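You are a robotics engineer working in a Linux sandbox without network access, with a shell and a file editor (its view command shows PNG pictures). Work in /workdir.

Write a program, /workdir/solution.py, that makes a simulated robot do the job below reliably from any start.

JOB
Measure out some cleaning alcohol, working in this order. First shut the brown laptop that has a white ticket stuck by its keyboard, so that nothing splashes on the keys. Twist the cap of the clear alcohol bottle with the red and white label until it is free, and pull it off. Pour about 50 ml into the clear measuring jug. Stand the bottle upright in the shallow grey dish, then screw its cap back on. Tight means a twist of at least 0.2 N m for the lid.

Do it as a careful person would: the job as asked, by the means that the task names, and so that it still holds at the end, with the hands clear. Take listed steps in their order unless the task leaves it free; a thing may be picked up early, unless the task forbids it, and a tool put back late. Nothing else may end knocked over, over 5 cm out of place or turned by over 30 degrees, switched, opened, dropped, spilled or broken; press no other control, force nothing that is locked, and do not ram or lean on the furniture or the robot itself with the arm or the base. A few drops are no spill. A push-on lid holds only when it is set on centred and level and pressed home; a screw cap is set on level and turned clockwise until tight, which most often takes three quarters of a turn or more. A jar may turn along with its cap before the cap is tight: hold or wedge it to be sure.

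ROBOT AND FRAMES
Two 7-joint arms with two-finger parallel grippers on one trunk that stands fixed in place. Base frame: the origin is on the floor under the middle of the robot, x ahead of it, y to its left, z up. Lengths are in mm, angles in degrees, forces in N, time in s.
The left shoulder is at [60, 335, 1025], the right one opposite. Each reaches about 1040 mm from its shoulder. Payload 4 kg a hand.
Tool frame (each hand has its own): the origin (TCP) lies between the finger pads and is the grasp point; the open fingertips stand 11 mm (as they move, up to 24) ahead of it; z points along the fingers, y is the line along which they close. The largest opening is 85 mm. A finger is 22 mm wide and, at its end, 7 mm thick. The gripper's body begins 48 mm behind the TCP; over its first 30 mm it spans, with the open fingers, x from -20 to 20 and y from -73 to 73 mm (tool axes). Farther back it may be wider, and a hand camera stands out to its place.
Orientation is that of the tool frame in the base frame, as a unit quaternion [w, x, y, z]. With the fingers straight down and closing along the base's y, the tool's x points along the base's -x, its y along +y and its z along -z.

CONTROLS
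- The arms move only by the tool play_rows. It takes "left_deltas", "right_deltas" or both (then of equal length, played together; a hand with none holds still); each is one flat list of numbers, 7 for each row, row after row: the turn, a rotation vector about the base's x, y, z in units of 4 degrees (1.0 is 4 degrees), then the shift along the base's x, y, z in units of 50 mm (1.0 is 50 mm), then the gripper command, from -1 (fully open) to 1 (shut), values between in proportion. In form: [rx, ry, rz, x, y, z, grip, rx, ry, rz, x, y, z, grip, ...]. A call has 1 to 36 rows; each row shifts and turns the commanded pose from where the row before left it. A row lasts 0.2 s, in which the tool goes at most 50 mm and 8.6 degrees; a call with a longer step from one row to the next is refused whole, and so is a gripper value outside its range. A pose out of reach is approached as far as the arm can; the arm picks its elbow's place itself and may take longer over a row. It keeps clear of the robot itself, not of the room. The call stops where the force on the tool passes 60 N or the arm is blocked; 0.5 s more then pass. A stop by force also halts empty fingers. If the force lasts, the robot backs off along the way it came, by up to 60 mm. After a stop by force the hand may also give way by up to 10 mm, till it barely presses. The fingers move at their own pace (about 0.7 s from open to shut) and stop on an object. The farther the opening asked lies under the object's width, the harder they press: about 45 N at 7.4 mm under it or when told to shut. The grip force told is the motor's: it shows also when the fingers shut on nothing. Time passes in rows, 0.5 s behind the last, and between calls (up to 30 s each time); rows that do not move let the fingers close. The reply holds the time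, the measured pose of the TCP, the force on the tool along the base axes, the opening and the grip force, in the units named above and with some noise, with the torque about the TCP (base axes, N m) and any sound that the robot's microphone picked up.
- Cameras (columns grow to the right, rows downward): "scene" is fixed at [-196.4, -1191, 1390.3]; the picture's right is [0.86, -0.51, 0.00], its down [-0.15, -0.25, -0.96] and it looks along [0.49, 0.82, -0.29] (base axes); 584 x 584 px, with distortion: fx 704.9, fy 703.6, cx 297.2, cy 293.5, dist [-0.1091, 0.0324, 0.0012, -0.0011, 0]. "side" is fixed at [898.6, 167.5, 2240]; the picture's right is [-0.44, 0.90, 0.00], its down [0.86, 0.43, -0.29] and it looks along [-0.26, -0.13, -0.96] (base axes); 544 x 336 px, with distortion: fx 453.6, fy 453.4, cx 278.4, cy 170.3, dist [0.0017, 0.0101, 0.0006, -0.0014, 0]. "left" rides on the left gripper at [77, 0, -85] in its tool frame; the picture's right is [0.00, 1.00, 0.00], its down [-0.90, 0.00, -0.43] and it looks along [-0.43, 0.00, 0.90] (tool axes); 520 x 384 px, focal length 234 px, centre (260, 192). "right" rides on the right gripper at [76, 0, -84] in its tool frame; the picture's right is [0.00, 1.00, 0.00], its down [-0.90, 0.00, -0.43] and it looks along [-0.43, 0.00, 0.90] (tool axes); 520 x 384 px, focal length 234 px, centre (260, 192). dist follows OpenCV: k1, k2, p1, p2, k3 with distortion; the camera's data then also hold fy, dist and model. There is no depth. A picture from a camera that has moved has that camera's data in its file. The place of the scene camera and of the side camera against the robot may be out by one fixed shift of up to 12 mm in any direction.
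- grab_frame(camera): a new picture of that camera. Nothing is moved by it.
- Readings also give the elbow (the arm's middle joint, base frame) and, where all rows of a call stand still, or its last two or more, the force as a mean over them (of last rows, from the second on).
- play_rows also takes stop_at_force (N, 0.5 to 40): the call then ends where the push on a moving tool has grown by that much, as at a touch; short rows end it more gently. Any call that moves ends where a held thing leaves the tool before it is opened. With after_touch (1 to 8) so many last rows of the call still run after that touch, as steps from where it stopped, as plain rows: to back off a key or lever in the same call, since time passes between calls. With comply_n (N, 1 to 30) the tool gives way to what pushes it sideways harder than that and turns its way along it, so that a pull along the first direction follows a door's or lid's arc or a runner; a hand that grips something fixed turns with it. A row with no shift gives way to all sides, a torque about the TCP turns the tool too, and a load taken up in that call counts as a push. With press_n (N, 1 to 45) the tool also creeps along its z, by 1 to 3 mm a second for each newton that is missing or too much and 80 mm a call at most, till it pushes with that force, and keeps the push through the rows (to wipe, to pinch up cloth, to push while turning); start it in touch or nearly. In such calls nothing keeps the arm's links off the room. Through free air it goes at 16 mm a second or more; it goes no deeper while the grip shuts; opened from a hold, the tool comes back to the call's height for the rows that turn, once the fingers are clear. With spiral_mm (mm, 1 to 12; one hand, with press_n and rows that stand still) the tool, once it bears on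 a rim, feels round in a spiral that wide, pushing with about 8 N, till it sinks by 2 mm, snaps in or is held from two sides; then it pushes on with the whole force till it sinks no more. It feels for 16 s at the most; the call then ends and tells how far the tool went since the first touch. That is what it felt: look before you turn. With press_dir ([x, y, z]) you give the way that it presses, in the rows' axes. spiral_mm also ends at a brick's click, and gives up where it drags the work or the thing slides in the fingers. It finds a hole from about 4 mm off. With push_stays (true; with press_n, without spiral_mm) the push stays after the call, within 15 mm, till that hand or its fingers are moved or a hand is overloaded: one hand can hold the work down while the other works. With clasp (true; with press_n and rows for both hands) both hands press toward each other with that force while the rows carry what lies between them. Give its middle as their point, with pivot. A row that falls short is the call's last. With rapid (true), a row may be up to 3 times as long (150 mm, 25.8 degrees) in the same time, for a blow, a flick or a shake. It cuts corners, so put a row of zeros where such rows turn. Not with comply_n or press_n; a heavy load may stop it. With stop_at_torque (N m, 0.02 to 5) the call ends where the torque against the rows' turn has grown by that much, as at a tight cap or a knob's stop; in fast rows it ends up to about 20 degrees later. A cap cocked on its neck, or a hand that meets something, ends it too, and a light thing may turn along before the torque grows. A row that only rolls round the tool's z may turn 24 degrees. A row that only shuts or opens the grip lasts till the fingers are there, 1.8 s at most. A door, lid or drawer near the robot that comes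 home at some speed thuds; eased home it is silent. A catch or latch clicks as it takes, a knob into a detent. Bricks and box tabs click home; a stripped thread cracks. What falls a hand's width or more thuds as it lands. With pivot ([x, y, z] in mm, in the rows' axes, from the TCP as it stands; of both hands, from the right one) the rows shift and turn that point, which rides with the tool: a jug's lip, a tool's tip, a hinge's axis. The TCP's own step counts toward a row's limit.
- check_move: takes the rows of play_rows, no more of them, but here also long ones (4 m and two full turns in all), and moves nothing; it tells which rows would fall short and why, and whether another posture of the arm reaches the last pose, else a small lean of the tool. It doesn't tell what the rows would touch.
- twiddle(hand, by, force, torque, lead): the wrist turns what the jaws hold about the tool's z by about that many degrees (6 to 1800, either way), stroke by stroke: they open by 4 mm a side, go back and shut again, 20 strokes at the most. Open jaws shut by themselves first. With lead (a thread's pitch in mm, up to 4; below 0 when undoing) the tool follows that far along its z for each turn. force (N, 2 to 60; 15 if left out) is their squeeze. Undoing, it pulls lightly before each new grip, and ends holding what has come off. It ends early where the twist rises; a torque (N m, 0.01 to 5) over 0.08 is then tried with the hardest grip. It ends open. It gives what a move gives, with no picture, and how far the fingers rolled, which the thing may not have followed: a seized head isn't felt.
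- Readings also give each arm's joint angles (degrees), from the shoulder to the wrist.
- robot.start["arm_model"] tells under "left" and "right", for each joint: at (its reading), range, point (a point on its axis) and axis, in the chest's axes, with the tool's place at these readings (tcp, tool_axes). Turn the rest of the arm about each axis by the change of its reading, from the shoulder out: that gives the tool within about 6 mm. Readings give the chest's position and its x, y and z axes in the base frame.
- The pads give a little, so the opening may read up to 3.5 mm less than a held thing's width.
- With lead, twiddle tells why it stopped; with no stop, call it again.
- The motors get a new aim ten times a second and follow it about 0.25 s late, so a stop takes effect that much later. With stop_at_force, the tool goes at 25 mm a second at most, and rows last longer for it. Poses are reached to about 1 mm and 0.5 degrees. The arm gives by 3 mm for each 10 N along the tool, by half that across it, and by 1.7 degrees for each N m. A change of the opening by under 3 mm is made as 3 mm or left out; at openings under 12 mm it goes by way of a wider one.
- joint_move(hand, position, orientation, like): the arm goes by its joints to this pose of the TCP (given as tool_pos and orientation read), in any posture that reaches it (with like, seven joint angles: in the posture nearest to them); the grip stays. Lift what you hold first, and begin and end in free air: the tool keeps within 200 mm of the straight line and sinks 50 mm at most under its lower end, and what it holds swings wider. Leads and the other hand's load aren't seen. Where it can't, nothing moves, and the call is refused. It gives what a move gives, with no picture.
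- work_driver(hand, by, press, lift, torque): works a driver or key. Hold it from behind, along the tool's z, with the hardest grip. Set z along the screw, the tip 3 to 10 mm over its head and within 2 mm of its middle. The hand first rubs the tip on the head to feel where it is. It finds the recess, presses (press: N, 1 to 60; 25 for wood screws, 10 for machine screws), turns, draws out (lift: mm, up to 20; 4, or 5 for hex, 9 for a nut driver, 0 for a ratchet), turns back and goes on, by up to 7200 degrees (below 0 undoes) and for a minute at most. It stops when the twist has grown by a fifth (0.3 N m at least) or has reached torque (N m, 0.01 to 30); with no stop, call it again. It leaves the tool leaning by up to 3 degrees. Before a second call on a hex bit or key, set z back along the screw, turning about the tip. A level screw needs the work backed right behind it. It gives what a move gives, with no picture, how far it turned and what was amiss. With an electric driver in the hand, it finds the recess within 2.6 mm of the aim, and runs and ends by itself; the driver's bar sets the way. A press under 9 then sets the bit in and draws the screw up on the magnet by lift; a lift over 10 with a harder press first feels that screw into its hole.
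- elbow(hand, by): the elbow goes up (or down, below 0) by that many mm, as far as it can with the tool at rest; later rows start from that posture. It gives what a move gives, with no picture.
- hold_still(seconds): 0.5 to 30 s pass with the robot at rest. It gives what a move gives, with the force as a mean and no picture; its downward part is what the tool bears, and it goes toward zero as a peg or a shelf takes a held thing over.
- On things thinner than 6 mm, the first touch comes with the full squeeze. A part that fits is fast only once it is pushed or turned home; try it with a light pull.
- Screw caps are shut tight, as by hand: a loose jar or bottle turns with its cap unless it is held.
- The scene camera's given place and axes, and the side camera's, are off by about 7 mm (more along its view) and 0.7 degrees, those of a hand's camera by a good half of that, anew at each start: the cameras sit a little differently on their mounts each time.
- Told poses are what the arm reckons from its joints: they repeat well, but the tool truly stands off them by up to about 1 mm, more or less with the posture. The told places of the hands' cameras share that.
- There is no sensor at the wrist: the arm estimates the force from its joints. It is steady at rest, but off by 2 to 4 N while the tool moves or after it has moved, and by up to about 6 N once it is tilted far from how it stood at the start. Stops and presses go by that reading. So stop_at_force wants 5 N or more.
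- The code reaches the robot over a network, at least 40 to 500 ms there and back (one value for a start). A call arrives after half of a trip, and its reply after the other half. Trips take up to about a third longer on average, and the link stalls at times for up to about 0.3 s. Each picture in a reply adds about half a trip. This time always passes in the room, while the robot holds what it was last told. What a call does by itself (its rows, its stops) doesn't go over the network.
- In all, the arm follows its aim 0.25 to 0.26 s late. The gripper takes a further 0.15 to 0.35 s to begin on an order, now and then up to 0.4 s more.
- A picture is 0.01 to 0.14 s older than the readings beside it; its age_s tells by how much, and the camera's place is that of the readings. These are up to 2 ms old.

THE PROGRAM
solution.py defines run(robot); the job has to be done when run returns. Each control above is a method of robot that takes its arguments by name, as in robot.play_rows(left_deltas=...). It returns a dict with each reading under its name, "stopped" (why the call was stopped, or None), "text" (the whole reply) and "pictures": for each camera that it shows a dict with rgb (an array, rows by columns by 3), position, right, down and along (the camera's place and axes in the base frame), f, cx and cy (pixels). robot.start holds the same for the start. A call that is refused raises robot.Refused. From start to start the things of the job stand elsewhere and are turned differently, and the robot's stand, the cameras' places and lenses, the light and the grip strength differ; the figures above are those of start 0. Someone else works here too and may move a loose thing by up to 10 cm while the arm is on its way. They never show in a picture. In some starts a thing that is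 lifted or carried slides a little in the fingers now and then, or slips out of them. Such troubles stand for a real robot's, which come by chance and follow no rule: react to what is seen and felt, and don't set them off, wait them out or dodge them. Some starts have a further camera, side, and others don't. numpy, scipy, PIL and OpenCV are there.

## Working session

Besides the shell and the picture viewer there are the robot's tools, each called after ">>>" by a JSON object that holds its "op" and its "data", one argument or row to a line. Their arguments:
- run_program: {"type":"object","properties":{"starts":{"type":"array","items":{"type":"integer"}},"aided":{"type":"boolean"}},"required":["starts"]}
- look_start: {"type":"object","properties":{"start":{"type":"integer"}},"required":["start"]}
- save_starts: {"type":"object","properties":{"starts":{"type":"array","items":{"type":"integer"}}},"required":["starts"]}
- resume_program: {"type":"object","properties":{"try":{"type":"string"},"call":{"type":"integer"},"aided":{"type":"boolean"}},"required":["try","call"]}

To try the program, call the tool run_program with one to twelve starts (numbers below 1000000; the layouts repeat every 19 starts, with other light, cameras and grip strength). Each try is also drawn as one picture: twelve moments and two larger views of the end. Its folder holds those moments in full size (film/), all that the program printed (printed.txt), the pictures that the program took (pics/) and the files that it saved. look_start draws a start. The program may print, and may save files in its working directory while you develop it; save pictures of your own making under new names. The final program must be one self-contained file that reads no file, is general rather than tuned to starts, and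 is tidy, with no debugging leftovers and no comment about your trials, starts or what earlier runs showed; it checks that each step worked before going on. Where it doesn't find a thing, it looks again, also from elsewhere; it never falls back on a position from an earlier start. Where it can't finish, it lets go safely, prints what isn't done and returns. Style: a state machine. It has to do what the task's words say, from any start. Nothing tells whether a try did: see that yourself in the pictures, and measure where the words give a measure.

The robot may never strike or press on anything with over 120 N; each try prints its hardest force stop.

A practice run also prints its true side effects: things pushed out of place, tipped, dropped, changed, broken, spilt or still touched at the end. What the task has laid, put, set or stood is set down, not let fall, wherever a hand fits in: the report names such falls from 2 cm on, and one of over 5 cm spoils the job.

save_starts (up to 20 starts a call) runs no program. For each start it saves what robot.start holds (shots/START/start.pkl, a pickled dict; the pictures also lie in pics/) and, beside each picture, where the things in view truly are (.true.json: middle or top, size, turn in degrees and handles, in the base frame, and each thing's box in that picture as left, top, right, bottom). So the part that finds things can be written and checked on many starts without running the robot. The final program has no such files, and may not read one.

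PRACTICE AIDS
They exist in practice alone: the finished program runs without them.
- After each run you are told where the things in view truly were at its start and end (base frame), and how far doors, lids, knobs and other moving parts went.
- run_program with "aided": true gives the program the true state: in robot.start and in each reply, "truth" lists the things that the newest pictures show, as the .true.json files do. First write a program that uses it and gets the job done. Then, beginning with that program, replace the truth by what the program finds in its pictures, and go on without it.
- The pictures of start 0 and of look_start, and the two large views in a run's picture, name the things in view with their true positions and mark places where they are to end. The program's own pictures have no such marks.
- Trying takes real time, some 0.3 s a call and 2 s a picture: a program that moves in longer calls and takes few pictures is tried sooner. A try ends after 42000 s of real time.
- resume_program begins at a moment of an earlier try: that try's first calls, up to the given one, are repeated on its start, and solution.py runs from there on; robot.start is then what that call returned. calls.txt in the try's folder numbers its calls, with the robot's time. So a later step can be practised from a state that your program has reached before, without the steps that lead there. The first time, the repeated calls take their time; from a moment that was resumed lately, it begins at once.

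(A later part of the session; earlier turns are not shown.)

```bash
cd /workdir; ls; wc -l src/* dev/*; cat src/a_geom.py src/b_view.py
```

```text
dev
pics
runs
shots
solution.py
src
start0
view
   74 src/a_geom.py
  181 src/b_view.py
  115 src/c_flat.py
  231 src/d_bottle.py
  175 src/e_body.py
   75 src/f_plan.py
  142 src/g_job.py
   28 dev/cal.py
   36 dev/kin.py
    2 dev/mk.sh
    2 dev/mk2.sh
   15 dev/mont.py
   29 dev/rec.py
   10 dev/summ.py
   64 dev/t.py
   16 dev/vis.py
   24 dev/x1.py
    7 dev/x2.py
    7 dev/x3.py
   99 dev/x_lib.py
 1332 total
import cv2
import numpy as np
from scipy.ndimage import map_coordinates
from scipy.optimize import least_squares
from scipy.spatial.transform import Rotation

UP = np.array([0.0, 0.0, 1.0])
HANDS = ("left", "right")


# ---------------------------------------------------------------- geometry

def unit(v):
    v = np.asarray(v, float)
    return v / np.linalg.norm(v, axis=-1, keepdims=True)


def turn(axis, degrees):
    x, y, z = unit(axis)
    k = np.array([[0, -z, y], [z, 0, -x], [-y, x, 0]])
    a = np.radians(degrees)
    return np.eye(3) + np.sin(a) * k + (1 - np.cos(a)) * k @ k


def rotvec(matrix):
    return Rotation.from_matrix(matrix).as_rotvec(degrees=True)


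def from_rotvec(vector):
    return Rotation.from_rotvec(vector, degrees=True).as_matrix()


def heading(azimuth):
    a = np.radians(azimuth)
    return np.stack([np.cos(a), np.sin(a), 0 * a], -1)


def azimuth_of(v):
    return float(np.degrees(np.arctan2(v[1], v[0])))


def tool_axes(azimuth, pitch):
    """Tool frame with the fingers along azimuth, pitch below level, and the camera on top."""
    c, s = np.cos(np.radians(pitch)), np.sin(np.radians(pitch))
    z = heading(azimuth) * c - UP * s
    x = heading(azimuth) * s + UP * c
    return np.column_stack([x, np.cross(z, x), z])


def pose_in(reply, hand):
    w, x, y, z = reply[hand + "_orientation"]
    return np.array(reply[hand + "_tool_pos"], float), Rotation.from_quat([x, y, z, w]).as_matrix()


def box(xs, ys, zs):
    return np.array([[x, y, z] for x in xs for y in ys for z in zs], float)


def line(a, b, n):
    """Points inside the segment a-b, each with its direction."""
    a, b = np.asarray(a, float), np.asarray(b, float)
    return a + np.outer((np.arange(n) + 0.5) / n, b - a), np.tile(unit(b - a), (n, 1))


def arc(centre, radius, first, last, n):
    """Points of a level circle between two azimuths, each with its direction."""
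    a = first + (np.arange(n) + 0.5) / n * (last - first)
    return np.asarray(centre, float) + radius * heading(a), heading(a + 90 * np.sign(last - first))


def fingertip(opening):
    """How far the fingertips stand ahead of the TCP."""
    return float(np.interp(opening, [0, 30, 45, 60, 75, 85], [24, 22.8, 21, 18.3, 14.5, 11]))


# ---------------------------------------------------------------- pictures

def told_mount(picture, tool):
    """Place and axes of a hand's camera in its tool frame, as the robot tells them."""
    u, _, vt = np.linalg.svd(np.array([picture["right"], picture["down"], picture["along"]]))
    return (np.array(picture["position"]) - tool[0]) @ tool[1], u @ vt @ tool[1]


def turned_mount(mount, spin):
    """The mount turned about the open pads, which keeps them where they are in the picture."""
    pads, q = np.array([10.0, 0, -10]), from_rotvec(spin)
    return pads + q @ (mount[0] - pads), mount[1] @ q.T


class View:
    """A hand camera's picture, placed by the tool's pose and the camera's mount."""

    def __init__(self, picture, tool, opening, mount):
        self.tool, self.opening = tool, opening
        self.mount_at(mount)
        self.f, self.centre = picture["f"], np.array([picture["cx"], picture["cy"]]) - 0.5
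        self.rgb = cv2.GaussianBlur(picture["rgb"].astype(np.float32), (0, 0), 0.7)
        r, g, b = self.rgb.transpose(2, 0, 1)
        light, red, full = (r + g + b) / 3, r - (g + b) / 2, r + (g + b) / 2 + 24
        self.redness = red / full
        self.layers = {"light": light / (cv2.GaussianBlur(light, (0, 0), 6) + 12),
                       "red": red / cv2.GaussianBlur(full, (0, 0), 6)}
        self.free = np.ones(self.rgb.shape[:2], np.float32)
        self._hide_fingers()

    def mount_at(self, mount):
        self.eye, self.axes = self.tool[0] + self.tool[1] @ mount[0], mount[1] @ self.tool[1].T
        return self

    def _hide_fingers(self):
        gap, tip = self.opening / 2, fingertip(self.opening)
        parts = [box((-20, 24), (-42, 42), (-52, -70))]
        for side in (1, -1):
            pad = box((-12, 12), (gap - 1, gap + 9), (tip + 1, tip - 38))
            back = box((-12, 12), (gap + 8, gap + 15), (tip - 14, tip - 38))
            link = np.vstack([box((-20, 20), (gap - 2, gap + 30), (tip - 38,)),
                              box((-20, 20), (8, 75), (-60,))])
            parts += [p * [1, side, 1] for p in (pad, back, link)]
        for part in parts:
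            self.hide(part @ self.tool[1].T + self.tool[0])
        self.free = cv2.erode(self.free, np.ones((7, 7), np.uint8), borderValue=0)

    def project(self, points):
        c = (np.asarray(points, float) - self.eye) @ self.axes.T
        return c[..., :2] / np.maximum(c[..., 2:], 1.0) * self.f + self.centre

    def ray(self, uv):
        uv = (np.asarray(uv, float) - self.centre) / self.f
        return unit(np.concatenate([uv, np.ones_like(uv[..., :1])], -1) @ self.axes)

    def on_level(self, uv, z):
        d = self.ray(uv)
        return self.eye + d * ((z - self.eye[2]) / d[..., 2:])

    @staticmethod
    def sample(image, uv):
        flat = np.clip(uv, -9, 9999).astype(np.float32).reshape(-1, uv.shape[-2], 2)
        values = cv2.remap(image, flat, None, cv2.INTER_LINEAR, borderMode=cv2.BORDER_REPLICATE)
        return values.reshape(uv.shape[:-1] + image.shape[2:]).astype(float)

    def sees(self, points):
        return self.sample(self.free, self.project(points)) > 0.5

    def hide(self, points):
        """Leaves out the part of the picture that a body with these corners covers."""
        if np.all((points - self.eye) @ self.axes[2] > 10):
            cv2.fillConvexPoly(self.free, cv2.convexHull(np.round(self.project(points)).astype(np.int32)), 0)

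    def normals(self, points, tangents):
        """Image places of a curve's points, and unit vectors to the curve's right hand."""
        uv = self.project(points)
        t = self.project(points + 0.1 * tangents) - uv
        t /= np.linalg.norm(t, axis=-1, keepdims=True) + 1e-9
        return uv, np.stack([-t[..., 1], t[..., 0]], -1)

    def response(self, layer, kind, uv, normal):
        """How much of an edge is at uv: a rise or fall along the normal, either, or a thin line."""
        image = self.layers[layer]
        if kind == "line":
            a, b = (self.sample(image, uv + k * normal) for k in (2.2, -2.2))
            return self.sample(image, uv) - np.maximum(a, b)
        step = self.sample(image, uv + normal) - self.sample(image, uv - normal)
        return {"rise": step, "fall": -step, "step": np.abs(step)}[kind]


class Edge:
    """A curve of a thing's model and what it looks like in one view."""

    def __init__(self, view, curve, layer, kind, least=0.04, masked=True):
        self.view, (self.points, self.tangents) = view, curve
        self.layer, self.kind, self.least, self.masked = layer, kind, least, masked

    def visible(self):
        if self.masked:
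            return self.view.sees(self.points)
        uv = self.view.project(self.points)
        return np.all((uv > 2) & (uv < np.array(self.view.free.shape[::-1]) - 3), -1)

    def strength(self):
        uv, normal = self.view.normals(self.points, self.tangents)
        r = self.view.response(self.layer, self.kind, uv, normal)
        return np.clip(r / (3 * self.least), -0.3, 1) * self.visible()

    def match(self, reach):
        """The strongest such edge within reach pixels of each point: its place, normal, and if found."""
        uv, normal = self.view.normals(self.points, self.tangents)
        offsets = np.arange(-reach - 0.5, reach + 0.6, 0.5)
        r = self.view.response(self.layer, self.kind, uv[:, None] + offsets[:, None] * normal[:, None],
                               normal[:, None])
        peak = (r[:, 1:-1] >= r[:, :-2]) & (r[:, 1:-1] > r[:, 2:])
        merit = np.where(peak, r[:, 1:-1] * (1 - 0.4 * (offsets[1:-1] / reach) ** 2), 0)
        rows, k = np.arange(len(uv)), merit.argmax(1) + 1
        before, top, after = r[rows, k - 1], r[rows, k], r[rows, k + 1]
        shift = offsets[k] + 0.25 * np.clip((after - before) / (2 * top - before - after + 1e-9), -1, 1)
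        return uv + shift[:, None] * normal, normal, (merit.max(1) > self.least) & self.visible()


def edge_score(edges):
    return sum(e.strength().sum() for e in edges) / sum(len(e.points) for e in edges)


def fit_edges(model, guess, spread, reaches=(6, 4, 2.5, 2)):
    """Moves a model's parameters till its edges lie on the pictures'.

    Returns them, and for each edge the share of its visible points that found their match.
    """
    guess, spread = np.array(guess, float), np.array(spread, float)
    params = guess.copy()
    for reach in reaches:
        matches = [e.match(reach) for e in model(params)]

        def misses(p):
            return [((e.view.project(e.points) - uv) * n).sum(1)[ok]
                    for e, (uv, n, ok) in zip(model(p), matches)]

        def cost(p):
            miss = np.concatenate(misses(p)) / max(0.6, reach / 4)
            return np.append(np.sign(miss) * np.sqrt(np.log1p(miss ** 2)), (p - guess) / spread)

        params = least_squares(cost, params, x_scale=spread, max_nfev=12).x
    shares = [np.sum(np.abs(m) < 0.6 * reach) / max(e.visible().sum(), 3) for e, m in zip(model(params), misses(params))]
    return params, np.array(shares)


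PAD_STRIP = dict(x=10.5, inner=44.0, outer=49.45, front=7.8, back=-26.5)


def mount_error(views):
    """The shift of a hand's camera (tool axes), from the light strips on the open fingers' pads."""
    s = PAD_STRIP

    def model(shift):
        edges = []
        for view in views:
            for side in (1, -1):
                ends = [(s["inner"], s["front"]), (s["inner"], s["back"]), (s["outer"], s["back"]),
                        (s["outer"], s["front"] - 18), (s["outer"], s["front"])]
                p = [view.tool[1] @ (np.array([s["x"], side * y, z]) - shift) + view.tool[0] for y, z in ends]
                inward = "fall" if side > 0 else "rise"
                edges += [Edge(view, line(p[0], p[1], 14), "light", inward, 0.1, False),
                          Edge(view, line(p[1], p[2], 6), "light", inward, 0.06, False),
                          Edge(view, line(p[2], p[3], 8), "light", inward, 0.1, False),
                          Edge(view, line(p[4], p[0], 5), "light", "step", 0.06, False)]
        return edges

    edges = model(np.zeros(3))
    steps = np.arange(-12, 12.1, 0.8)
    shifts = box(steps, steps, steps)
    score = np.zeros(len(shifts))
    for e in edges:
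        points = e.points[None] - (shifts @ e.view.tool[1].T)[:, None]
        score += Edge(e.view, (points, e.tangents), e.layer, e.kind, e.least, False).strength().sum(1)
    shift, shares = fit_edges(model, shifts[score.argmax()], (2, 2, 2), (2.5, 2))
    return shift if shares.mean() > 0.5 else None
```

```bash
cd /workdir; cat src/c_flat.py src/d_bottle.py
```

```text
# ---------------------------------------------------------------- laptop, dish and jug

JUG = dict(height=145.0, radius=60.0, spout=72.0, handle=102.0)
LAPTOP = dict(hinge=26.0, lid=270.0, depth=277.0, half=192.0, shut=32.0)
DISH = dict(half=(65.0, 45.0), rim=12.0)


def joined(curves):
    return np.vstack([c[0] for c in curves]), np.vstack([c[1] for c in curves])


def sides(xs, ys, z, spacing):
    """The four sides of a level rectangle, counter-clockwise."""
    corners = box(xs, ys, (z,))[[0, 2, 3, 1, 0]]
    return [line(a + 3 * unit(b - a), b - 3 * unit(b - a), max(3, int(np.linalg.norm(b - a) / spacing)))
            for a, b in zip(corners, corners[1:])]


def jug_rim():
    angles = np.linspace(20, 340, 55)
    rim = heading(angles) * (59 + 12 * np.exp(-((angles - 180) / 23) ** 2))[:, None] + (JUG["height"] - 1) * UP
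    return (rim[1:] + rim[:-1]) / 2, unit(np.diff(rim, axis=0))


# Level edges in each thing's own frame, with heights over the desk, and how they look.
# The laptop's origin lies under its hinge, with x away from its user; its edges are the ticket's
# and the keyboard's. The jug's x points to its handle.
SHAPES = {
    "laptop": [(joined(sides((-250, -211), (-163, -100), 20, 5)), "light", "fall", 0.04),
               (joined(sides((-168, -44), (-172, 172), 20, 18)), "light", "rise", 0.06)],
    "dish": [(side, "light", "fall", 0.07) for side in sides((-65, 65), (-45, 45), 11, 8)],
    "jug": [(jug_rim(), "light", "line", 0.02)],
}
TURNS = {"laptop": np.arange(-45, 46, 2.5), "dish": np.arange(0, 180, 5), "jug": np.arange(0, 360, 12)}
LEAST_MATCH = {"laptop": 0.5, "dish": 0.33, "jug": 0.55}


class Placed:
    """Where a thing stands: its origin on the desk and its turn."""

    def __init__(self, x, y, z, yaw):
        self.origin, self.yaw, self.axes = np.array([x, y, z], float), float(yaw), turn(UP, yaw)

    def point(self, own):
        return np.asarray(own, float) @ self.axes.T + self.origin

    def own(self, points):
        return (points - self.origin) @ self.axes


def shape_edges(name, placed, views):
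    return [Edge(view, (placed.point(points), tangents @ placed.axes.T), *looks)
            for (points, tangents), *looks in SHAPES[name] for view in views]


def likely_places(name, views, around, span, count=4, cell=3.0):
    """The places and turns on the desk at which the pictures hold most of a thing's edges."""
    n = int(span / cell)
    rim = int(max(np.linalg.norm(part[0][0][:, :2], axis=1).max() for part in SHAPES[name]) / cell) + 2
    steps = np.arange(-n - rim, n + rim + 1) * cell
    grid = box(steps, steps, (0,)).reshape(len(steps), len(steps), 3) + around
    score, evidence = np.zeros((len(TURNS[name]), 2 * n + 1, 2 * n + 1), np.float32), {}
    for (points, tangents), *looks in SHAPES[name]:
        level = grid + points[0, 2] * UP
        weight = np.maximum(sum(view.sees(level) * 1.0 for view in views), 1) ** -0.7
        for plane, yaw in zip(score, TURNS[name]):
            cells = np.round(points @ turn(UP, yaw).T / cell).astype(int) + rim
            for (i, j, _), tangent in zip(cells, tangents):
                way = round((azimuth_of(tangent) + yaw) / 22.5) % 16 * 22.5
                if (way, *looks) not in evidence:
                    total = sum(Edge(view, (level, heading(way)), *looks).strength() for view in views)
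                    evidence[(way, *looks)] = (total * weight).astype(np.float32)
                plane += evidence[(way, *looks)][i:i + 2 * n + 1, j:j + 2 * n + 1]
    best, found = score.max(0), []
    for _ in range(count):
        i, j = np.unravel_index(best.argmax(), best.shape)
        found.append((*grid[i + rim, j + rim, :2], TURNS[name][score[:, i, j].argmax()]))
        best[max(i - 6, 0):i + 7, max(j - 6, 0):j + 7] = -np.inf
    return found


def find_shape(name, views, around, span):
    """Finds the laptop, the dish or the jug within span of a place on the desk, or gives None."""
    def model(p):
        return shape_edges(name, Placed(p[0], p[1], around[2], p[2]), views)

    for guess in likely_places(name, views, around, span):
        (x, y, yaw), shares = fit_edges(model, guess, (6, 6, 8), (5, 3.5, 3))
        seen = np.array([e.visible().mean() for e in model((x, y, yaw))]).reshape(-1, len(views))
        if np.min((shares.reshape(seen.shape) * seen).sum(1) / np.maximum(seen.sum(1), 0.8)) > LEAST_MATCH[name]:
            return Placed(x, y, around[2], yaw)
    return None


def lid_angle(views, laptop):
    """How far the lid stands open, from the edges of its dark outline."""
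    def score(angle):
        out = np.array([-np.cos(np.radians(angle)), 0, np.sin(np.radians(angle))])
        corners = [laptop.point(r * out + [0, side * LAPTOP["half"], LAPTOP["hinge"]])
                   for r, side in ((40, -1), (LAPTOP["lid"], -1), (LAPTOP["lid"], 1), (40, 1))]
        total = 0
        for view in views:
            facing = np.cross(corners[1] - corners[0], corners[2] - corners[1]) @ (view.eye - corners[0]) > 0
            curve = joined([line(a, b, 20) for a, b in zip(corners, corners[1:])])
            total += Edge(view, curve, "light", "rise" if facing else "fall", 0.06).strength().sum()
            inside = np.vstack([line(a, b, 8)[0] for a, b in zip(line(corners[0], corners[1], 8)[0],
                                                                 line(corners[3], corners[2], 8)[0])])
            light = view.sample(view.rgb.mean(2), view.project(inside))
            total -= np.sum((light > np.median(view.rgb)) * view.sees(inside))
        return total

    angles = np.arange(0, 125.0)
    return float(angles[np.convolve([score(a) for a in angles], np.ones(3), "same").argmax()])


# ---------------------------------------------------------------- bottle and cap

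# Heights over the bottle's foot.
BOTTLE = dict(radius=32.4, inner=31.2, band=34.3, white=60.2, label=101.6, ring=150.0, ring_top=151.7, mouth=168.0)
CAP = dict(radius=15.0, seat=155.0, height=16.0)
RING_RADIUS, GRIP_HEIGHT = 14.85, 80.0


class Round:
    """A round thing: the middle of its underside, and its axis."""

    def __init__(self, foot, axis=UP):
        self.foot, self.axis = np.asarray(foot, float), unit(axis)

    def at(self, height):
        return self.foot + height * self.axis

    def lean(self):
        return float(np.degrees(np.arccos(np.clip(self.axis[2], -1, 1))))

    def in_tool(self, tool):
        return Round((self.foot - tool[0]) @ tool[1], self.axis @ tool[1])

    def carried_by(self, tool):
        return Round(tool[0] + tool[1] @ self.foot, tool[1] @ self.axis)

    def changed(self, shift, spin=(0, 0, 0)):
        """Shifted, and turned about the height at which it is gripped."""
        axis = from_rotvec(np.array(spin, float)) @ self.axis
        return Round(self.at(GRIP_HEIGHT) + shift - GRIP_HEIGHT * axis, axis)

    def facing(self, view, radius):
        """The way to the camera and across it, and half the angle of the wall that the camera sees."""
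        out = view.eye - self.foot
        out = out - (out @ self.axis) * self.axis + [1e-6, 0, 0]
        half = np.degrees(np.arccos(min(radius / np.linalg.norm(out), 1)))
        return unit(out), np.cross(self.axis, unit(out)), half

    def hoop(self, view, height, radius, first, last, n):
        """Part of a circle round the axis; the angles count from the side that faces the camera."""
        near, across, _ = self.facing(view, radius)
        a = np.radians(first + (np.arange(n) + 0.5) / n * (last - first))[:, None]
        return self.at(height) + radius * (np.cos(a) * near + np.sin(a) * across), np.cos(a) * across - np.sin(a) * near

    def flanks(self, view, low, high, radius, n):
        near, across, half = self.facing(view, radius)
        left, right = (radius * (np.cos(a) * near + np.sin(a) * across) for a in np.radians([-half, half]))
        return joined([line(self.at(low) + right, self.at(high) + right, n),
                       line(self.at(high) + left, self.at(low) + left, n)])

    def corners(self, radius, low, high):
        across = unit(np.cross(self.axis, [0.6, 0.8, 0.01]))
        return np.array([self.at(h) + radius * turn(self.axis, a) @ across
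                         for a in range(0, 360, 30) for h in (low, high)])


def cap_edges(cap, view):
    """The red outline of the cap, all but its lower edge."""
    half = cap.facing(view, CAP["radius"])[2]
    edges = [Edge(view, cap.hoop(view, CAP["height"], CAP["radius"], half, 360 - half, 20), "red", "fall")]
    return edges + [Edge(view, cap.flanks(view, 1, CAP["height"] - 1, CAP["radius"], 4), "red", "fall")]


def ring_edges(bottle, view):
    """The outline of the red ring under the cap, on the bare neck."""
    half = bottle.facing(view, CAP["radius"])[2]
    return [Edge(view, bottle.hoop(view, BOTTLE["ring"], RING_RADIUS, -half - 4, half + 4, 20), "red", "fall"),
            Edge(view, bottle.hoop(view, BOTTLE["ring_top"], RING_RADIUS, half + 8, 352 - half, 20), "red", "fall")]


def label_edges(bottle, view):
    r = BOTTLE["radius"]
    half = 0.85 * bottle.facing(view, r)[2]
    return [Edge(view, bottle.hoop(view, BOTTLE["band"], r, -half, half, 12), "red", "fall"),
            Edge(view, bottle.hoop(view, BOTTLE["white"], r, -half, half, 12), "red", "rise"),
            Edge(view, bottle.flanks(view, BOTTLE["band"] + 2, BOTTLE["white"] - 2, r, 4), "red", "fall"),
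            Edge(view, bottle.hoop(view, BOTTLE["label"], r, -half, half, 12), "light", "step"),
            Edge(view, bottle.hoop(view, BOTTLE["label"], r, 85, 275, 24), "light", "step")]


def bottle_edges(bottle, view, capped):
    neck = ring_edges(bottle, view)
    if capped:
        neck = neck[:1] + cap_edges(Round(bottle.at(CAP["seat"]), bottle.axis), view)
    return neck + label_edges(bottle, view)


def red_spots(view):
    """The middles of the picture's red patches."""
    count, _, stats, middles = cv2.connectedComponentsWithStats(((view.redness > 0.2) * view.free).astype(np.uint8))
    return [middles[k] for k in range(1, count) if stats[k, cv2.CC_STAT_AREA] >= 12]


def matched(edges, shares):
    """The share of the edges' visible length in the picture that was found."""
    lengths = np.array([np.linalg.norm(np.diff(e.view.project(e.points), axis=0), axis=1).clip(0, 2).mean()
                        * e.visible().sum() for e in edges])
    return float(shares @ lengths / max(lengths.sum(), 60))


def find_bottle(views, desks, capped):
    """Finds the bottle standing at one of these heights, or gives None."""
    top = CAP["seat"] + CAP["height"] / 2 if capped else BOTTLE["ring"]
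    band, guesses = (BOTTLE["band"] + BOTTLE["white"]) / 2, []
    for view in views:
        for spot in red_spots(view):
            ray = view.ray(spot)
            for height, behind in ((top, 0), (band, 0.8 * BOTTLE["radius"])):
                guesses += [view.on_level(spot, z + height) - height * UP + behind * unit(ray * [1, 1, 0])
                            for z in desks if ray[2] < -0.15 and z + height < view.eye[2] - 30]

    def model(foot):
        return [e for view in views for e in bottle_edges(Round(foot), view, capped)]

    def colour(foot):
        total = 0
        for view in views:
            bottle = Round(foot)
            red = np.vstack([bottle.hoop(view, top, 12, 0, 360, 6)[0], bottle.hoop(view, 50, 30, -50, 50, 6)[0]])
            plain = np.vstack([bottle.hoop(view, top, 30, 60, 300, 6)[0], bottle.hoop(view, 88, 30, -50, 50, 6)[0]])
            for points, sign in ((red, 1), (plain, -1)):
                total += sign * np.sum((view.sample(view.redness, view.project(points)) > 0.2) * view.sees(points))
        return total

    best, best_match = None, 0.55
    for guess in sorted(guesses, key=colour, reverse=True)[:3]:
        pixels = max(view.f / np.linalg.norm(guess - view.eye) for view in views)
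        foot, shares = fit_edges(model, guess, (10, 10, 10 if len(desks) > 1 else 1),
                                 np.geomspace(max(8, 16 * pixels), 2.5, 5))
        if matched(model(foot), shares) > best_match:
            best, best_match = Round(foot), matched(model(foot), shares)
    return best


def fit_standing(views, guess, capped, rise):
    """The upright bottle near a guess, whose height may be off by rise, or None."""
    def model(p):
        return [e for view in views for e in bottle_edges(guess.changed(p), view, capped)]

    pixels = views[-1].f / np.linalg.norm(guess.at(GRIP_HEIGHT) - views[-1].eye)
    shift, shares = fit_edges(model, np.zeros(3), (4, 4, rise), np.geomspace(max(5 * pixels, 5), 2.5, 5))
    DBG.append(matched(model(shift), shares))
    return guess.changed(shift) if matched(model(shift), shares) > 0.5 else None


def fit_with_mount(views, guess, capped, mount):
    """The upright bottle and the camera's true mount, from pictures taken on the way to the bottle."""
    def mounted(p):
        place, axes = turned_mount(mount, p[3:6])
        return place + p[6:], axes

    def model(p):
        return [e for view in views for e in bottle_edges(guess.changed(p[:3]), view.mount_at(mounted(p)), capped)]

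    p, shares = fit_edges(model, np.zeros(9), (3, 3, 3, 0.4, 0.4, 0.4, 0.3, 0.3, 0.3), (7, 4, 2.5, 2))
    DBG.append(p.round(2))
    return (guess.changed(p[:3]), mounted(p)) if matched(model(p), shares) > 0.5 else (None, mount)


def fit_held(view, guess, capped):
    """The bottle in the camera's own hand, where it may have slid and turned between the pads, or None."""
    across = view.tool[1][:, 1]

    def posed(p):
        return guess.changed(p[:3], p[3] * across)

    def model(p):
        ring, label = ring_edges(posed(p), view), label_edges(posed(p), view)
        return ring[:1 if capped else 2] + [label[1], *label[3:]]

    tries = [np.array([*(slid * guess.axis + out * np.cross(across, guess.axis)), lean])
             for slid in np.arange(-24, 12.1, 0.75) for out in (-3, 0, 3) for lean in (-4, -2, 0, 2, 4)]
    best, best_match = None, 0.5
    for start in [np.zeros(4), max(tries, key=lambda p: edge_score(model(p)))]:
        p, shares = fit_edges(model, start, (2, 2, 2, 1.5), (7, 5, 3, 2.5))
        if shares.mean() > best_match and shares[0] > 0.5:
            best, best_match = posed(p), shares.mean()
        if best_match > 0.75:
            break
    DBG.append(best_match)
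    return best


def cap_height(view, bottle):
    """The height of the cap's lower edge over the bottle's foot, or None if no cap is on the neck."""
    def step(height):
        uv, normal = view.normals(*bottle.hoop(view, height, CAP["radius"], -45, 45, 24))
        red = [view.sample(view.redness, view.project(bottle.hoop(view, height + up, CAP["radius"], -45, 45, 24)[0]))
               for up in (1.5, 4, 6.5)]
        return np.mean(view.response("red", "fall", uv, normal).clip(0) * (np.min(red, 0) > 0.2))

    height = max(np.arange(BOTTLE["ring_top"] + 1.5, BOTTLE["mouth"] + 1, 0.1), key=step)
    DBG.append(step(height))
    return float(height) if step(height) > 0.03 else None


def liquid_level(view, bottle):
    """The height at which the liquid's surface covers the far inside of the label, or None if it lies lower."""
    heights = np.arange(BOTTLE["label"] - 4, BOTTLE["band"] - 6, -0.25)
    uv = view.project(np.array([bottle.hoop(view, h, BOTTLE["inner"], 135, 225, 45)[0] for h in heights]))
    red = np.median(view.sample(view.redness, uv), 1)
    colour = np.log(view.sample(view.rgb, uv) + 12)
    plain = np.median(red[:20])
    band = np.flatnonzero((red > plain + 0.5 * (red.max() - plain)) & (heights < BOTTLE["white"] + 3))
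    if red.max() > plain + 0.06 and len(band):
        level = heights[band[-1]]
        return float(level) if level > BOTTLE["band"] + 2.5 else None
    steps = np.linalg.norm(np.median(colour[8:] - colour[:-8], 1), axis=1) * (heights[4:-4] > BOTTLE["white"] - 1.5)
    DBG.append(steps.max())
    return float(heights[4:-4][np.flatnonzero(steps > 0.97 * steps.max())[0]]) if steps.max() > 0.04 else None


def fit_cap(view, guess, spread):
    """The cap seen from above near a guess, or None."""
    def model(p):
        return cap_edges(guess.changed(p), view)

    p, shares = fit_edges(model, np.zeros(3), spread, (16, 8, 4, 2.5))
    return guess.changed(p) if shares[0] > 0.5 else None


def fit_neck(view, guess):
    """The open bottle seen from above near a guess, by the ring on its neck, or None."""
    def model(p):
        return ring_edges(guess.changed(p), view)

    p, shares = fit_edges(model, np.zeros(3), (4, 4, 0.5), (8, 4, 2.5))
    return guess.changed(p) if matched(model(p), shares) > 0.5 else None
DBG=[]
```

```bash
cd /workdir; cat src/e_body.py src/f_plan.py src/g_job.py
```

```text
# ---------------------------------------------------------------- the robot

class Trouble(Exception):
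    """A step did not work."""


class Arm:
    """One arm's kinematics, from the robot's own model of it."""

    def __init__(self, model, chest):
        self.at = np.array(model["at"])
        self.low, self.high = np.array(model["range"], float).T
        self.points, self.axes = np.array(model["point"]) + chest, unit(model["axis"])
        self.tcp, self.tool = np.array(model["tcp"]) + chest, np.array(model["tool_axes"]).T
        self.shoulder = np.append(self.points[0, :2], self.points[1, 2])
        self.upper = np.linalg.norm(self.points[3] - self.shoulder)
        self.fore = np.linalg.norm(self.points[5] - self.points[3])
        self.hand = np.linalg.norm(self.tcp - self.points[5])

    def forward(self, angles):
        r, t, points, axes = np.eye(3), np.zeros(3), [], []
        for point, axis, change in zip(self.points, self.axes, angles - self.at):
            points.append(r @ point + t)
            axes.append(r @ axis)
            q = turn(axes[-1], change)
            r, t = q @ r, q @ (t - points[-1]) + points[-1]
        return r @ self.tcp + t, r @ self.tool, np.array(points), np.array(axes)

    def solve(self, pose, angles):
        """Joint angles for the pose, with the rolling joints drawn to their middles, or None."""
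        angles = np.array(angles, float)
        for step in range(50):
            tcp, tool, points, axes = self.forward(angles)
            miss = np.append(pose[0] - tcp, 200 * np.radians(rotvec(pose[1] @ tool.T)))
            if step > 20 and np.linalg.norm(miss) < 1:
                return angles
            jacobian = np.hstack([np.cross(axes, tcp - points), 200 * axes]).T
            inverse = jacobian.T @ np.linalg.inv(jacobian @ jacobian.T + 100 * np.eye(6))
            pull = -angles * [0, 0, 0.3, 0, 0.03, 0, 0.03] * (step < 20)
            change = np.degrees(inverse @ miss) + pull - inverse @ jacobian @ pull
            angles = np.clip(angles + change * min(1, 20 / np.abs(change).max()), self.low + 3, self.high - 3)
        return None

    def posture(self, pose):
        """An elbow-up posture for the pose that leaves the wrist room to turn both ways, or None."""
        base = np.sign(self.axes[0, 2]) * azimuth_of(self.elbow_and_wrist(pose)[1] - self.shoulder)
        found = [self.solve(pose, [base, 25, 0, 95, roll, bend, 0]) for bend in (-45, 45) for roll in (-60, 60)]
        found = [q for q in found if q is not None]
        return min(found, key=lambda q: np.sum(q[[2, 4, 6]] ** 2 * [3, 1, 1]), default=None)

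    def elbow_and_wrist(self, pose):
        wrist = pose[0] - self.hand * pose[1][:, 2]
        along, span = unit(wrist - self.shoulder), np.linalg.norm(wrist - self.shoulder)
        out = min((span ** 2 + self.upper ** 2 - self.fore ** 2) / (2 * span), self.upper)
        return self.shoulder + out * along + np.sqrt(self.upper ** 2 - out ** 2) * unit(UP - along[2] * along), wrist

    def slack(self, pose):
        """About how many mm the pose lies within the arm's reach; below 0 outside it."""
        elbow, wrist = self.elbow_and_wrist(pose)
        span = np.linalg.norm(wrist - self.shoulder)
        bend = np.degrees(np.arccos(np.clip(unit(wrist - elbow) @ pose[1][:, 2], -1, 1)))
        return min(self.upper + self.fore - 8 - span, span - 265, 4 * (self.high[5] - 8 - bend))


def between(a, b, step, degrees):
    """Poses on the straight way from a to b, eased in and out."""
    spin = rotvec(b[1] @ a[1].T)
    rows = max(np.linalg.norm(b[0] - a[0]) / step, np.linalg.norm(spin) / degrees)
    n = int(np.ceil(rows)) + (2 if rows > 2 else 0) or 1
    speed = np.minimum(1, np.minimum(np.arange(1, n + 1), np.arange(n, 0, -1)) / 3) if rows > 2 else np.ones(n)
    return [(a[0] + s * (b[0] - a[0]), from_rotvec(s * spin) @ a[1]) for s in np.cumsum(speed) / speed.sum()]


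class Body:
    """The robot's controls in terms of poses: (place, axes) of a tool in the base frame."""

    def __init__(self, robot):
        self.robot, self.reply = robot, robot.start
        chest = np.array(self.reply["chest position"])
        self.arms = {h: Arm(self.reply["arm_model"][h], chest) for h in HANDS}
        self.asked = {h: 85.0 for h in HANDS}
        self.mounts = {h: told_mount(self.reply["pictures"][h], self.pose(h)) for h in HANDS}
        self.settled = True

    def pose(self, hand):
        return pose_in(self.reply, hand)

    def opening(self, hand):
        return self.reply[hand + "_grip_width"]

    def rest(self, seconds=0.5):
        self.reply, self.settled = self.robot.hold_still(seconds=seconds), True

    def shot(self, hand):
        """A new picture with the tool's pose and opening."""
        if not self.settled:
            self.rest()
        return self.robot.grab_frame(camera=hand)["pictures"][hand], self.pose(hand), self.opening(hand)

    def look(self, hand):
        return View(*self.shot(hand), self.mounts[hand])

    def correct_mount(self, hand):
        """Finds where the camera truly sits, from the open fingers in the first picture or in new ones."""
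        start = self.robot.start
        view = View(start["pictures"][hand], pose_in(start, hand), self.opening(hand), self.mounts[hand])
        shift = mount_error([view])
        if shift is not None:
            self.mounts[hand] = self.mounts[hand][0] + shift, self.mounts[hand][1]

    def rows(self, hand, poses):
        rows, before = [], self.pose(hand)
        for pose in poses:
            rows.append([*(rotvec(pose[1] @ before[1].T) / 4), *((pose[0] - before[0]) / 50),
                         1 - 2 * self.asked[hand] / 85])
            before = pose
        return [{hand + "_deltas": [float(v) for row in rows[i:i + 36] for v in row]}
                for i in range(0, len(rows), 36)]

    def follow(self, hand, poses, **options):
        """Plays one row for each pose; tells why it stopped early, or None."""
        for call in self.rows(hand, poses):
            self.reply, self.settled = self.robot.play_rows(**call, **options), False
            if self.reply["stopped"]:
                break
        return self.reply["stopped"]

    def can_follow(self, hand, poses):
        poses = poses[::-1][::int(np.ceil(len(poses) / 36))][::-1]
        return hand + " hand would fall short" not in self.robot.check_move(**self.rows(hand, poses)[0])

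    def arrived(self, hand, pose):
        here = self.pose(hand)
        return np.linalg.norm(here[0] - pose[0]) < 5 and np.linalg.norm(rotvec(here[1] @ pose[1].T)) < 3

    def move(self, hand, *stations, step=35.0, degrees=6.0):
        """Goes through the poses on straight lines."""
        poses = [self.pose(hand)]
        for station in stations:
            poses += between(poses[-1], station, step, degrees)
        stopped = self.follow(hand, poses[1:])
        if not stopped and not self.arrived(hand, poses[-1]):
            stopped = self.follow(hand, between(self.pose(hand), poses[-1], step / 2, degrees / 2))
        if stopped or not self.arrived(hand, poses[-1]):
            raise Trouble(f"the {hand} hand did not get to its place: {stopped or 'out of reach'}")

    def shift(self, hand, by, step=35.0):
        place, axes = self.pose(hand)
        self.move(hand, (place + by, axes), step=step)

    def touch(self, hand, by, force):
        """Shifts slowly till something resists with that force; tells whether something did."""
        place, axes = self.pose(hand)
        shares = np.linspace(0, 1, int(np.linalg.norm(by) / 2.5) + 2)[1:]
        return bool(self.follow(hand, [(place + s * by, axes) for s in shares], stop_at_force=force))

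    def swing(self, hand, pose):
        """Goes to a pose in free air by the joints, into a good posture; on a straight line if that is refused."""
        like = self.arms[hand].posture(pose)
        x, y, z, w = Rotation.from_matrix(pose[1]).as_quat().tolist()
        if like is not None:
            try:
                self.reply = self.robot.joint_move(hand=hand, position=pose[0].tolist(),
                                                   orientation=[w, x, y, z], like=like.tolist())
                self.settled = False
            except self.robot.Refused:
                pass
        if not self.arrived(hand, pose):
            self.move(hand, pose)

    def grip(self, hand, opening):
        self.asked[hand] = opening
        self.follow(hand, [self.pose(hand)])



# ---------------------------------------------------------------- poses

HOLD_PITCH, CAP_PITCH = 12.0, 50.0
CAP_IN_TOOL = Round([-11.6, 0, 23.3], tool_axes(0, CAP_PITCH).T @ UP)
HAND_OUTLINE = np.array([[x, side * y, z] for side in (1, -1) for x, y, z in [
    (11, 40, 19), (-11, 40, 19), (14, 48, -18), (-14, 48, -18), (20, 70, -40), (-20, 70, -40), (20, 73, -95),
    (-20, 73, -95), (-52, 22, -88), (-52, 22, -122), (99, 22, -80), (85, 45, -150), (0, 46, -200), (0, 46, -310),
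    (-46, 0, -310)]], float)


def aligning(a, b):
    """The smallest turn that takes the direction a to b."""
    return from_rotvec(np.degrees(np.arccos(np.clip(a @ b, -1, 1))) * unit(np.cross(a, b) + [1e-9, 0, 0]))


def hand_points(pose):
    return HAND_OUTLINE @ pose[1].T + pose[0]


def moved(pose, by):
    return pose[0] + by, pose[1]


def holding(held, target, azimuth, pitch):
    """The tool's pose that puts a round thing, given in the tool's frame, at the target."""
    axes = tool_axes(azimuth, pitch)
    axes = aligning(axes @ held.axis, target.axis) @ axes
    return target.foot - axes @ held.foot, axes


def grasp_pose(foot, azimuth, back=0.0):
    return foot + GRIP_HEIGHT * UP - back * heading(azimuth), tool_axes(azimuth, HOLD_PITCH)


def cap_pose(bottle, height, azimuth, held=CAP_IN_TOOL):
    return holding(held, Round(bottle.at(height), bottle.axis), azimuth, CAP_PITCH)


def stroke_range(arm, bottle, hold_azimuth):
    """The azimuths between which the right hand can turn the cap, beside the holding hand."""
    natural = azimuth_of(bottle.foot - arm.shoulder)
    free = [a for a in np.arange(natural - 45, natural + 61, 5) if a > hold_azimuth + 38
            and min(arm.slack(cap_pose(bottle, CAP["seat"] + up, a)) for up in (0, 40)) > 8]
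    return (free[0], min(free[-1], free[0] + 90)) if free else (natural, natural)


def hold_azimuth(arms, foot, jug):
    """From where the left hand best holds the bottle at this place."""
    def merit(azimuth):
        poses = [grasp_pose(foot, azimuth, back) for back in (0, 130)]
        slack = min(arms["left"].slack(pose) for pose in poses)
        points = np.vstack([hand_points(pose) for pose in poses])
        room = np.linalg.norm((points - jug.origin)[:, :2], axis=1).min() - JUG["handle"]
        low, high = stroke_range(arms["right"], Round(foot), azimuth)
        return 3 * min(slack, 20) + 3 * min(room, 25) + 0.5 * (high - low) - 0.2 * abs(azimuth + 70)

    return max(np.arange(-120, 1, 5.0), key=merit)


def vantage(arm, target, distance, avoid):
    """Poses from which a hand's camera looks down on the target, the best first."""
    natural, found = azimuth_of(target - arm.shoulder), []
    for azimuth in natural + np.arange(-90, 91, 15):
        for down in (50, 60, 70):
            axes = tool_axes(azimuth, down - 14)
            eye = target - distance * tool_axes(azimuth, down)[:, 2]
            pose = eye - axes @ [76, 0, -84], axes
            elbow, wrist = arm.elbow_and_wrist(pose)
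            points = np.vstack([hand_points(pose), line(elbow, wrist, 5)[0]])
            room = np.linalg.norm(points[:, None] - avoid, axis=2).min()
            found.append((2 * min(arm.slack(pose), 50) + 2 * min(room, 110) - 0.3 * abs(azimuth - natural)
                          - 0.5 * abs(down - 60), pose))
    return [pose for _, pose in sorted(found, key=lambda f: -f[0])]


# ---------------------------------------------------------------- the job

SURVEY = [[("left", (370, 260, 1150), 0, 36), ("right", (380, -400, 1130), 15, 42), ("right", (430, -130, 1130), -10, 44)],
          [("left", (440, 380, 1180), -25, 45), ("right", (450, -330, 1160), -15, 55)],
          [("left", (380, 150, 1200), 5, 60), ("right", (330, -520, 1200), 35, 45), ("right", (350, -200, 1200), 20, 60)]]
BOTTLE_GRIP, CAP_GRIP, CAP_RELEASE = 52.0, 22.0, 44.0
LEAD = 3.5


class Job:
    """A state machine: each state is a method that does one step, checks it, and names the next state."""

    def __init__(self, robot):
        self.body = Body(robot)
        self.arms = self.body.arms
        self.things = dict.fromkeys(SHAPES)
        self.desk = self.bottle = self.lid = None
        self.held = self.held_cap = None
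        self.capped = True

    # -- finding things

    def survey(self):
        body, views = self.body, []
        for hand in HANDS:
            body.correct_mount(hand)
        for number, stations in enumerate(SURVEY):
            for index, (hand, place, azimuth, pitch) in enumerate(stations):
                go = body.swing if number == 0 and index < 2 else body.move
                go(hand, (np.array(place, float), tool_axes(azimuth, pitch)))
                views.append(body.look(hand))
            self.bottle = self.bottle or find_bottle(views, np.arange(600, 950, 12), True)
            if self.bottle is None:
                continue
            self.desk = self.bottle.foot[2]
            for view in views:
                view.hide(self.bottle.corners(BOTTLE["radius"] + 4, 0, BOTTLE["label"]))
                view.hide(self.bottle.corners(CAP["radius"] + 4, BOTTLE["label"], CAP["seat"] + CAP["height"]))
            for name, middle in (("laptop", (800, 200)), ("dish", (650, -100)), ("jug", (650, -200))):
                self.things[name] = self.things[name] or find_shape(name, views, np.array([*middle, self.desk]), 450)
            if all(self.things.values()):
                self.lid = lid_angle(views, self.things["laptop"])
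                return "shut_lid"
        raise Trouble("not everything was found")

    # -- the laptop

    def shut_lid(self):
        body, laptop = self.body, self.things["laptop"]
        side = 60 if laptop.own(self.bottle.foot)[1] < 100 else -90

        def on_lid(angle):
            c, s = np.cos(np.radians(angle)), np.sin(np.radians(angle))
            r = LAPTOP["lid"] - np.interp(angle, [45, 88], [35, 15])
            tip = laptop.point([-r * c + 5 * s, side, LAPTOP["hinge"] + r * s + 5 * c])
            axes = tool_axes(laptop.yaw, np.interp(angle, [0, 45, 90], [78, 48, 45]))
            return tip - fingertip(0) * axes[:, 2], axes

        start = on_lid(self.lid + 18)
        body.asked["left"] = 0.0
        body.move("left", moved(start, [-60, 0, 100]), moved(start, 60 * UP), start)
        if body.follow("left", [on_lid(a) for a in np.arange(self.lid + 16, 5, -2)]):
            raise Trouble("the lid does not move")
        body.touch("left", -45 * UP, 15)
        place, axes = body.pose("left")
        gap = (place + fingertip(0) * axes[:, 2])[2] - self.desk - LAPTOP["shut"]
        body.asked["left"] = 0.0
        body.shift("left", 220 * UP)
        angle = lid_angle([body.look("left"), body.look("right")], laptop)
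        print("lid", gap, angle)
        return "take_bottle"

    # -- the bottle

    def take_bottle(self):
        body = self.body
        self.azimuth = hold_azimuth(self.arms, self.bottle.foot, self.things["jug"])
        ready = grasp_pose(self.bottle.foot, self.azimuth, 130)
        body.asked["left"] = 85.0
        body.move("left", moved(ready, 170 * UP), ready)
        views = [body.look("left")]
        self.bottle = find_bottle(views, [self.desk], self.capped)
        self.bottle = fit_bottle(views, self.bottle, self.capped, (4, 6, 0.1))
        body.move("left", grasp_pose(self.bottle.foot, self.azimuth, 60), step=20)
        views.append(body.look("left"))
        self.bottle = fit_bottle(views, self.bottle, self.capped, (4, 4, 0.1))
        self.desk = self.bottle.foot[2]
        body.move("left", grasp_pose(self.bottle.foot, self.azimuth), step=15)
        self.bottle = fit_bottle([body.look("left")], self.bottle, self.capped, (4, 2, 0.1))
        body.grip("left", BOTTLE_GRIP)
        view = body.look("left")
        self.bottle = fit_bottle([view], self.bottle, self.capped, (2, 2, 1))
        self.held = self.bottle.in_tool(body.pose("left"))
        self.seat = cap_height(view, self.bottle)
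        print("held", self.azimuth, self.held.foot, self.held.axis, self.seat, body.opening("left"))
        return "uncap"

    def check_bottle(self):
        """Measures how the bottle sits in the left hand; gives the picture."""
        view = self.body.look("left")
        self.bottle = fit_bottle([view], self.held.carried_by(view.tool), self.capped, (2, 3, 2))
        self.held = self.bottle.in_tool(view.tool)
        return view

    # -- the cap

    def uncap(self):
        body = self.body
        low, high = stroke_range(self.arms["right"], self.bottle, self.azimuth)
        height = self.seat
        body.move("right", cap_pose(self.bottle, height + 110, (low + high) / 2),
                  cap_pose(self.bottle, height + 40, low))
        cap = fit_cap(body.look("right"), Round(self.bottle.at(height), self.bottle.axis), (4, 4, 0.5))
        offset = cap.foot - self.bottle.at(height)
        print("strokes", low, high, "offset", offset)
        body.asked["right"] = CAP_RELEASE
        turned = 0
        while turned < 1000:
            axis = Round(self.bottle.foot + offset, self.bottle.axis)
            body.move("right", cap_pose(axis, height, low), step=12)
            body.grip("right", CAP_GRIP)
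            angles = np.linspace(low, high, int((high - low) / 5) + 1)
            body.follow("right", [cap_pose(axis, height + LEAD * (a - low) / 360, a) for a in angles[1:]])
            turned += high - low
            height = cap_height(self.check_bottle(), self.bottle)
            print("turned", turned, height, self.held.foot, body.opening("right"))
            if turned >= 330:
                before, left = body.pose("right"), body.pose("left")
                if not body.touch("right", 8 * self.bottle.axis, 8):
                    self.held_cap = Round(self.bottle.at(height) + offset, self.bottle.axis).in_tool(before)
                    body.touch("right", 35 * self.bottle.axis, 10)
                    self.capped = False
                    body.look("right")
                    print("off", cap_height(self.check_bottle(), self.bottle), body.opening("right"))
                    return "pour"
                body.grip("right", CAP_RELEASE)
                body.move("left", left)
            body.grip("right", CAP_RELEASE)
            body.follow("right", [cap_pose(axis, height, a) for a in np.linspace(high, low, int((high - low) / 7) + 2)[1:]])
        raise Trouble("the cap does not come free")
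```

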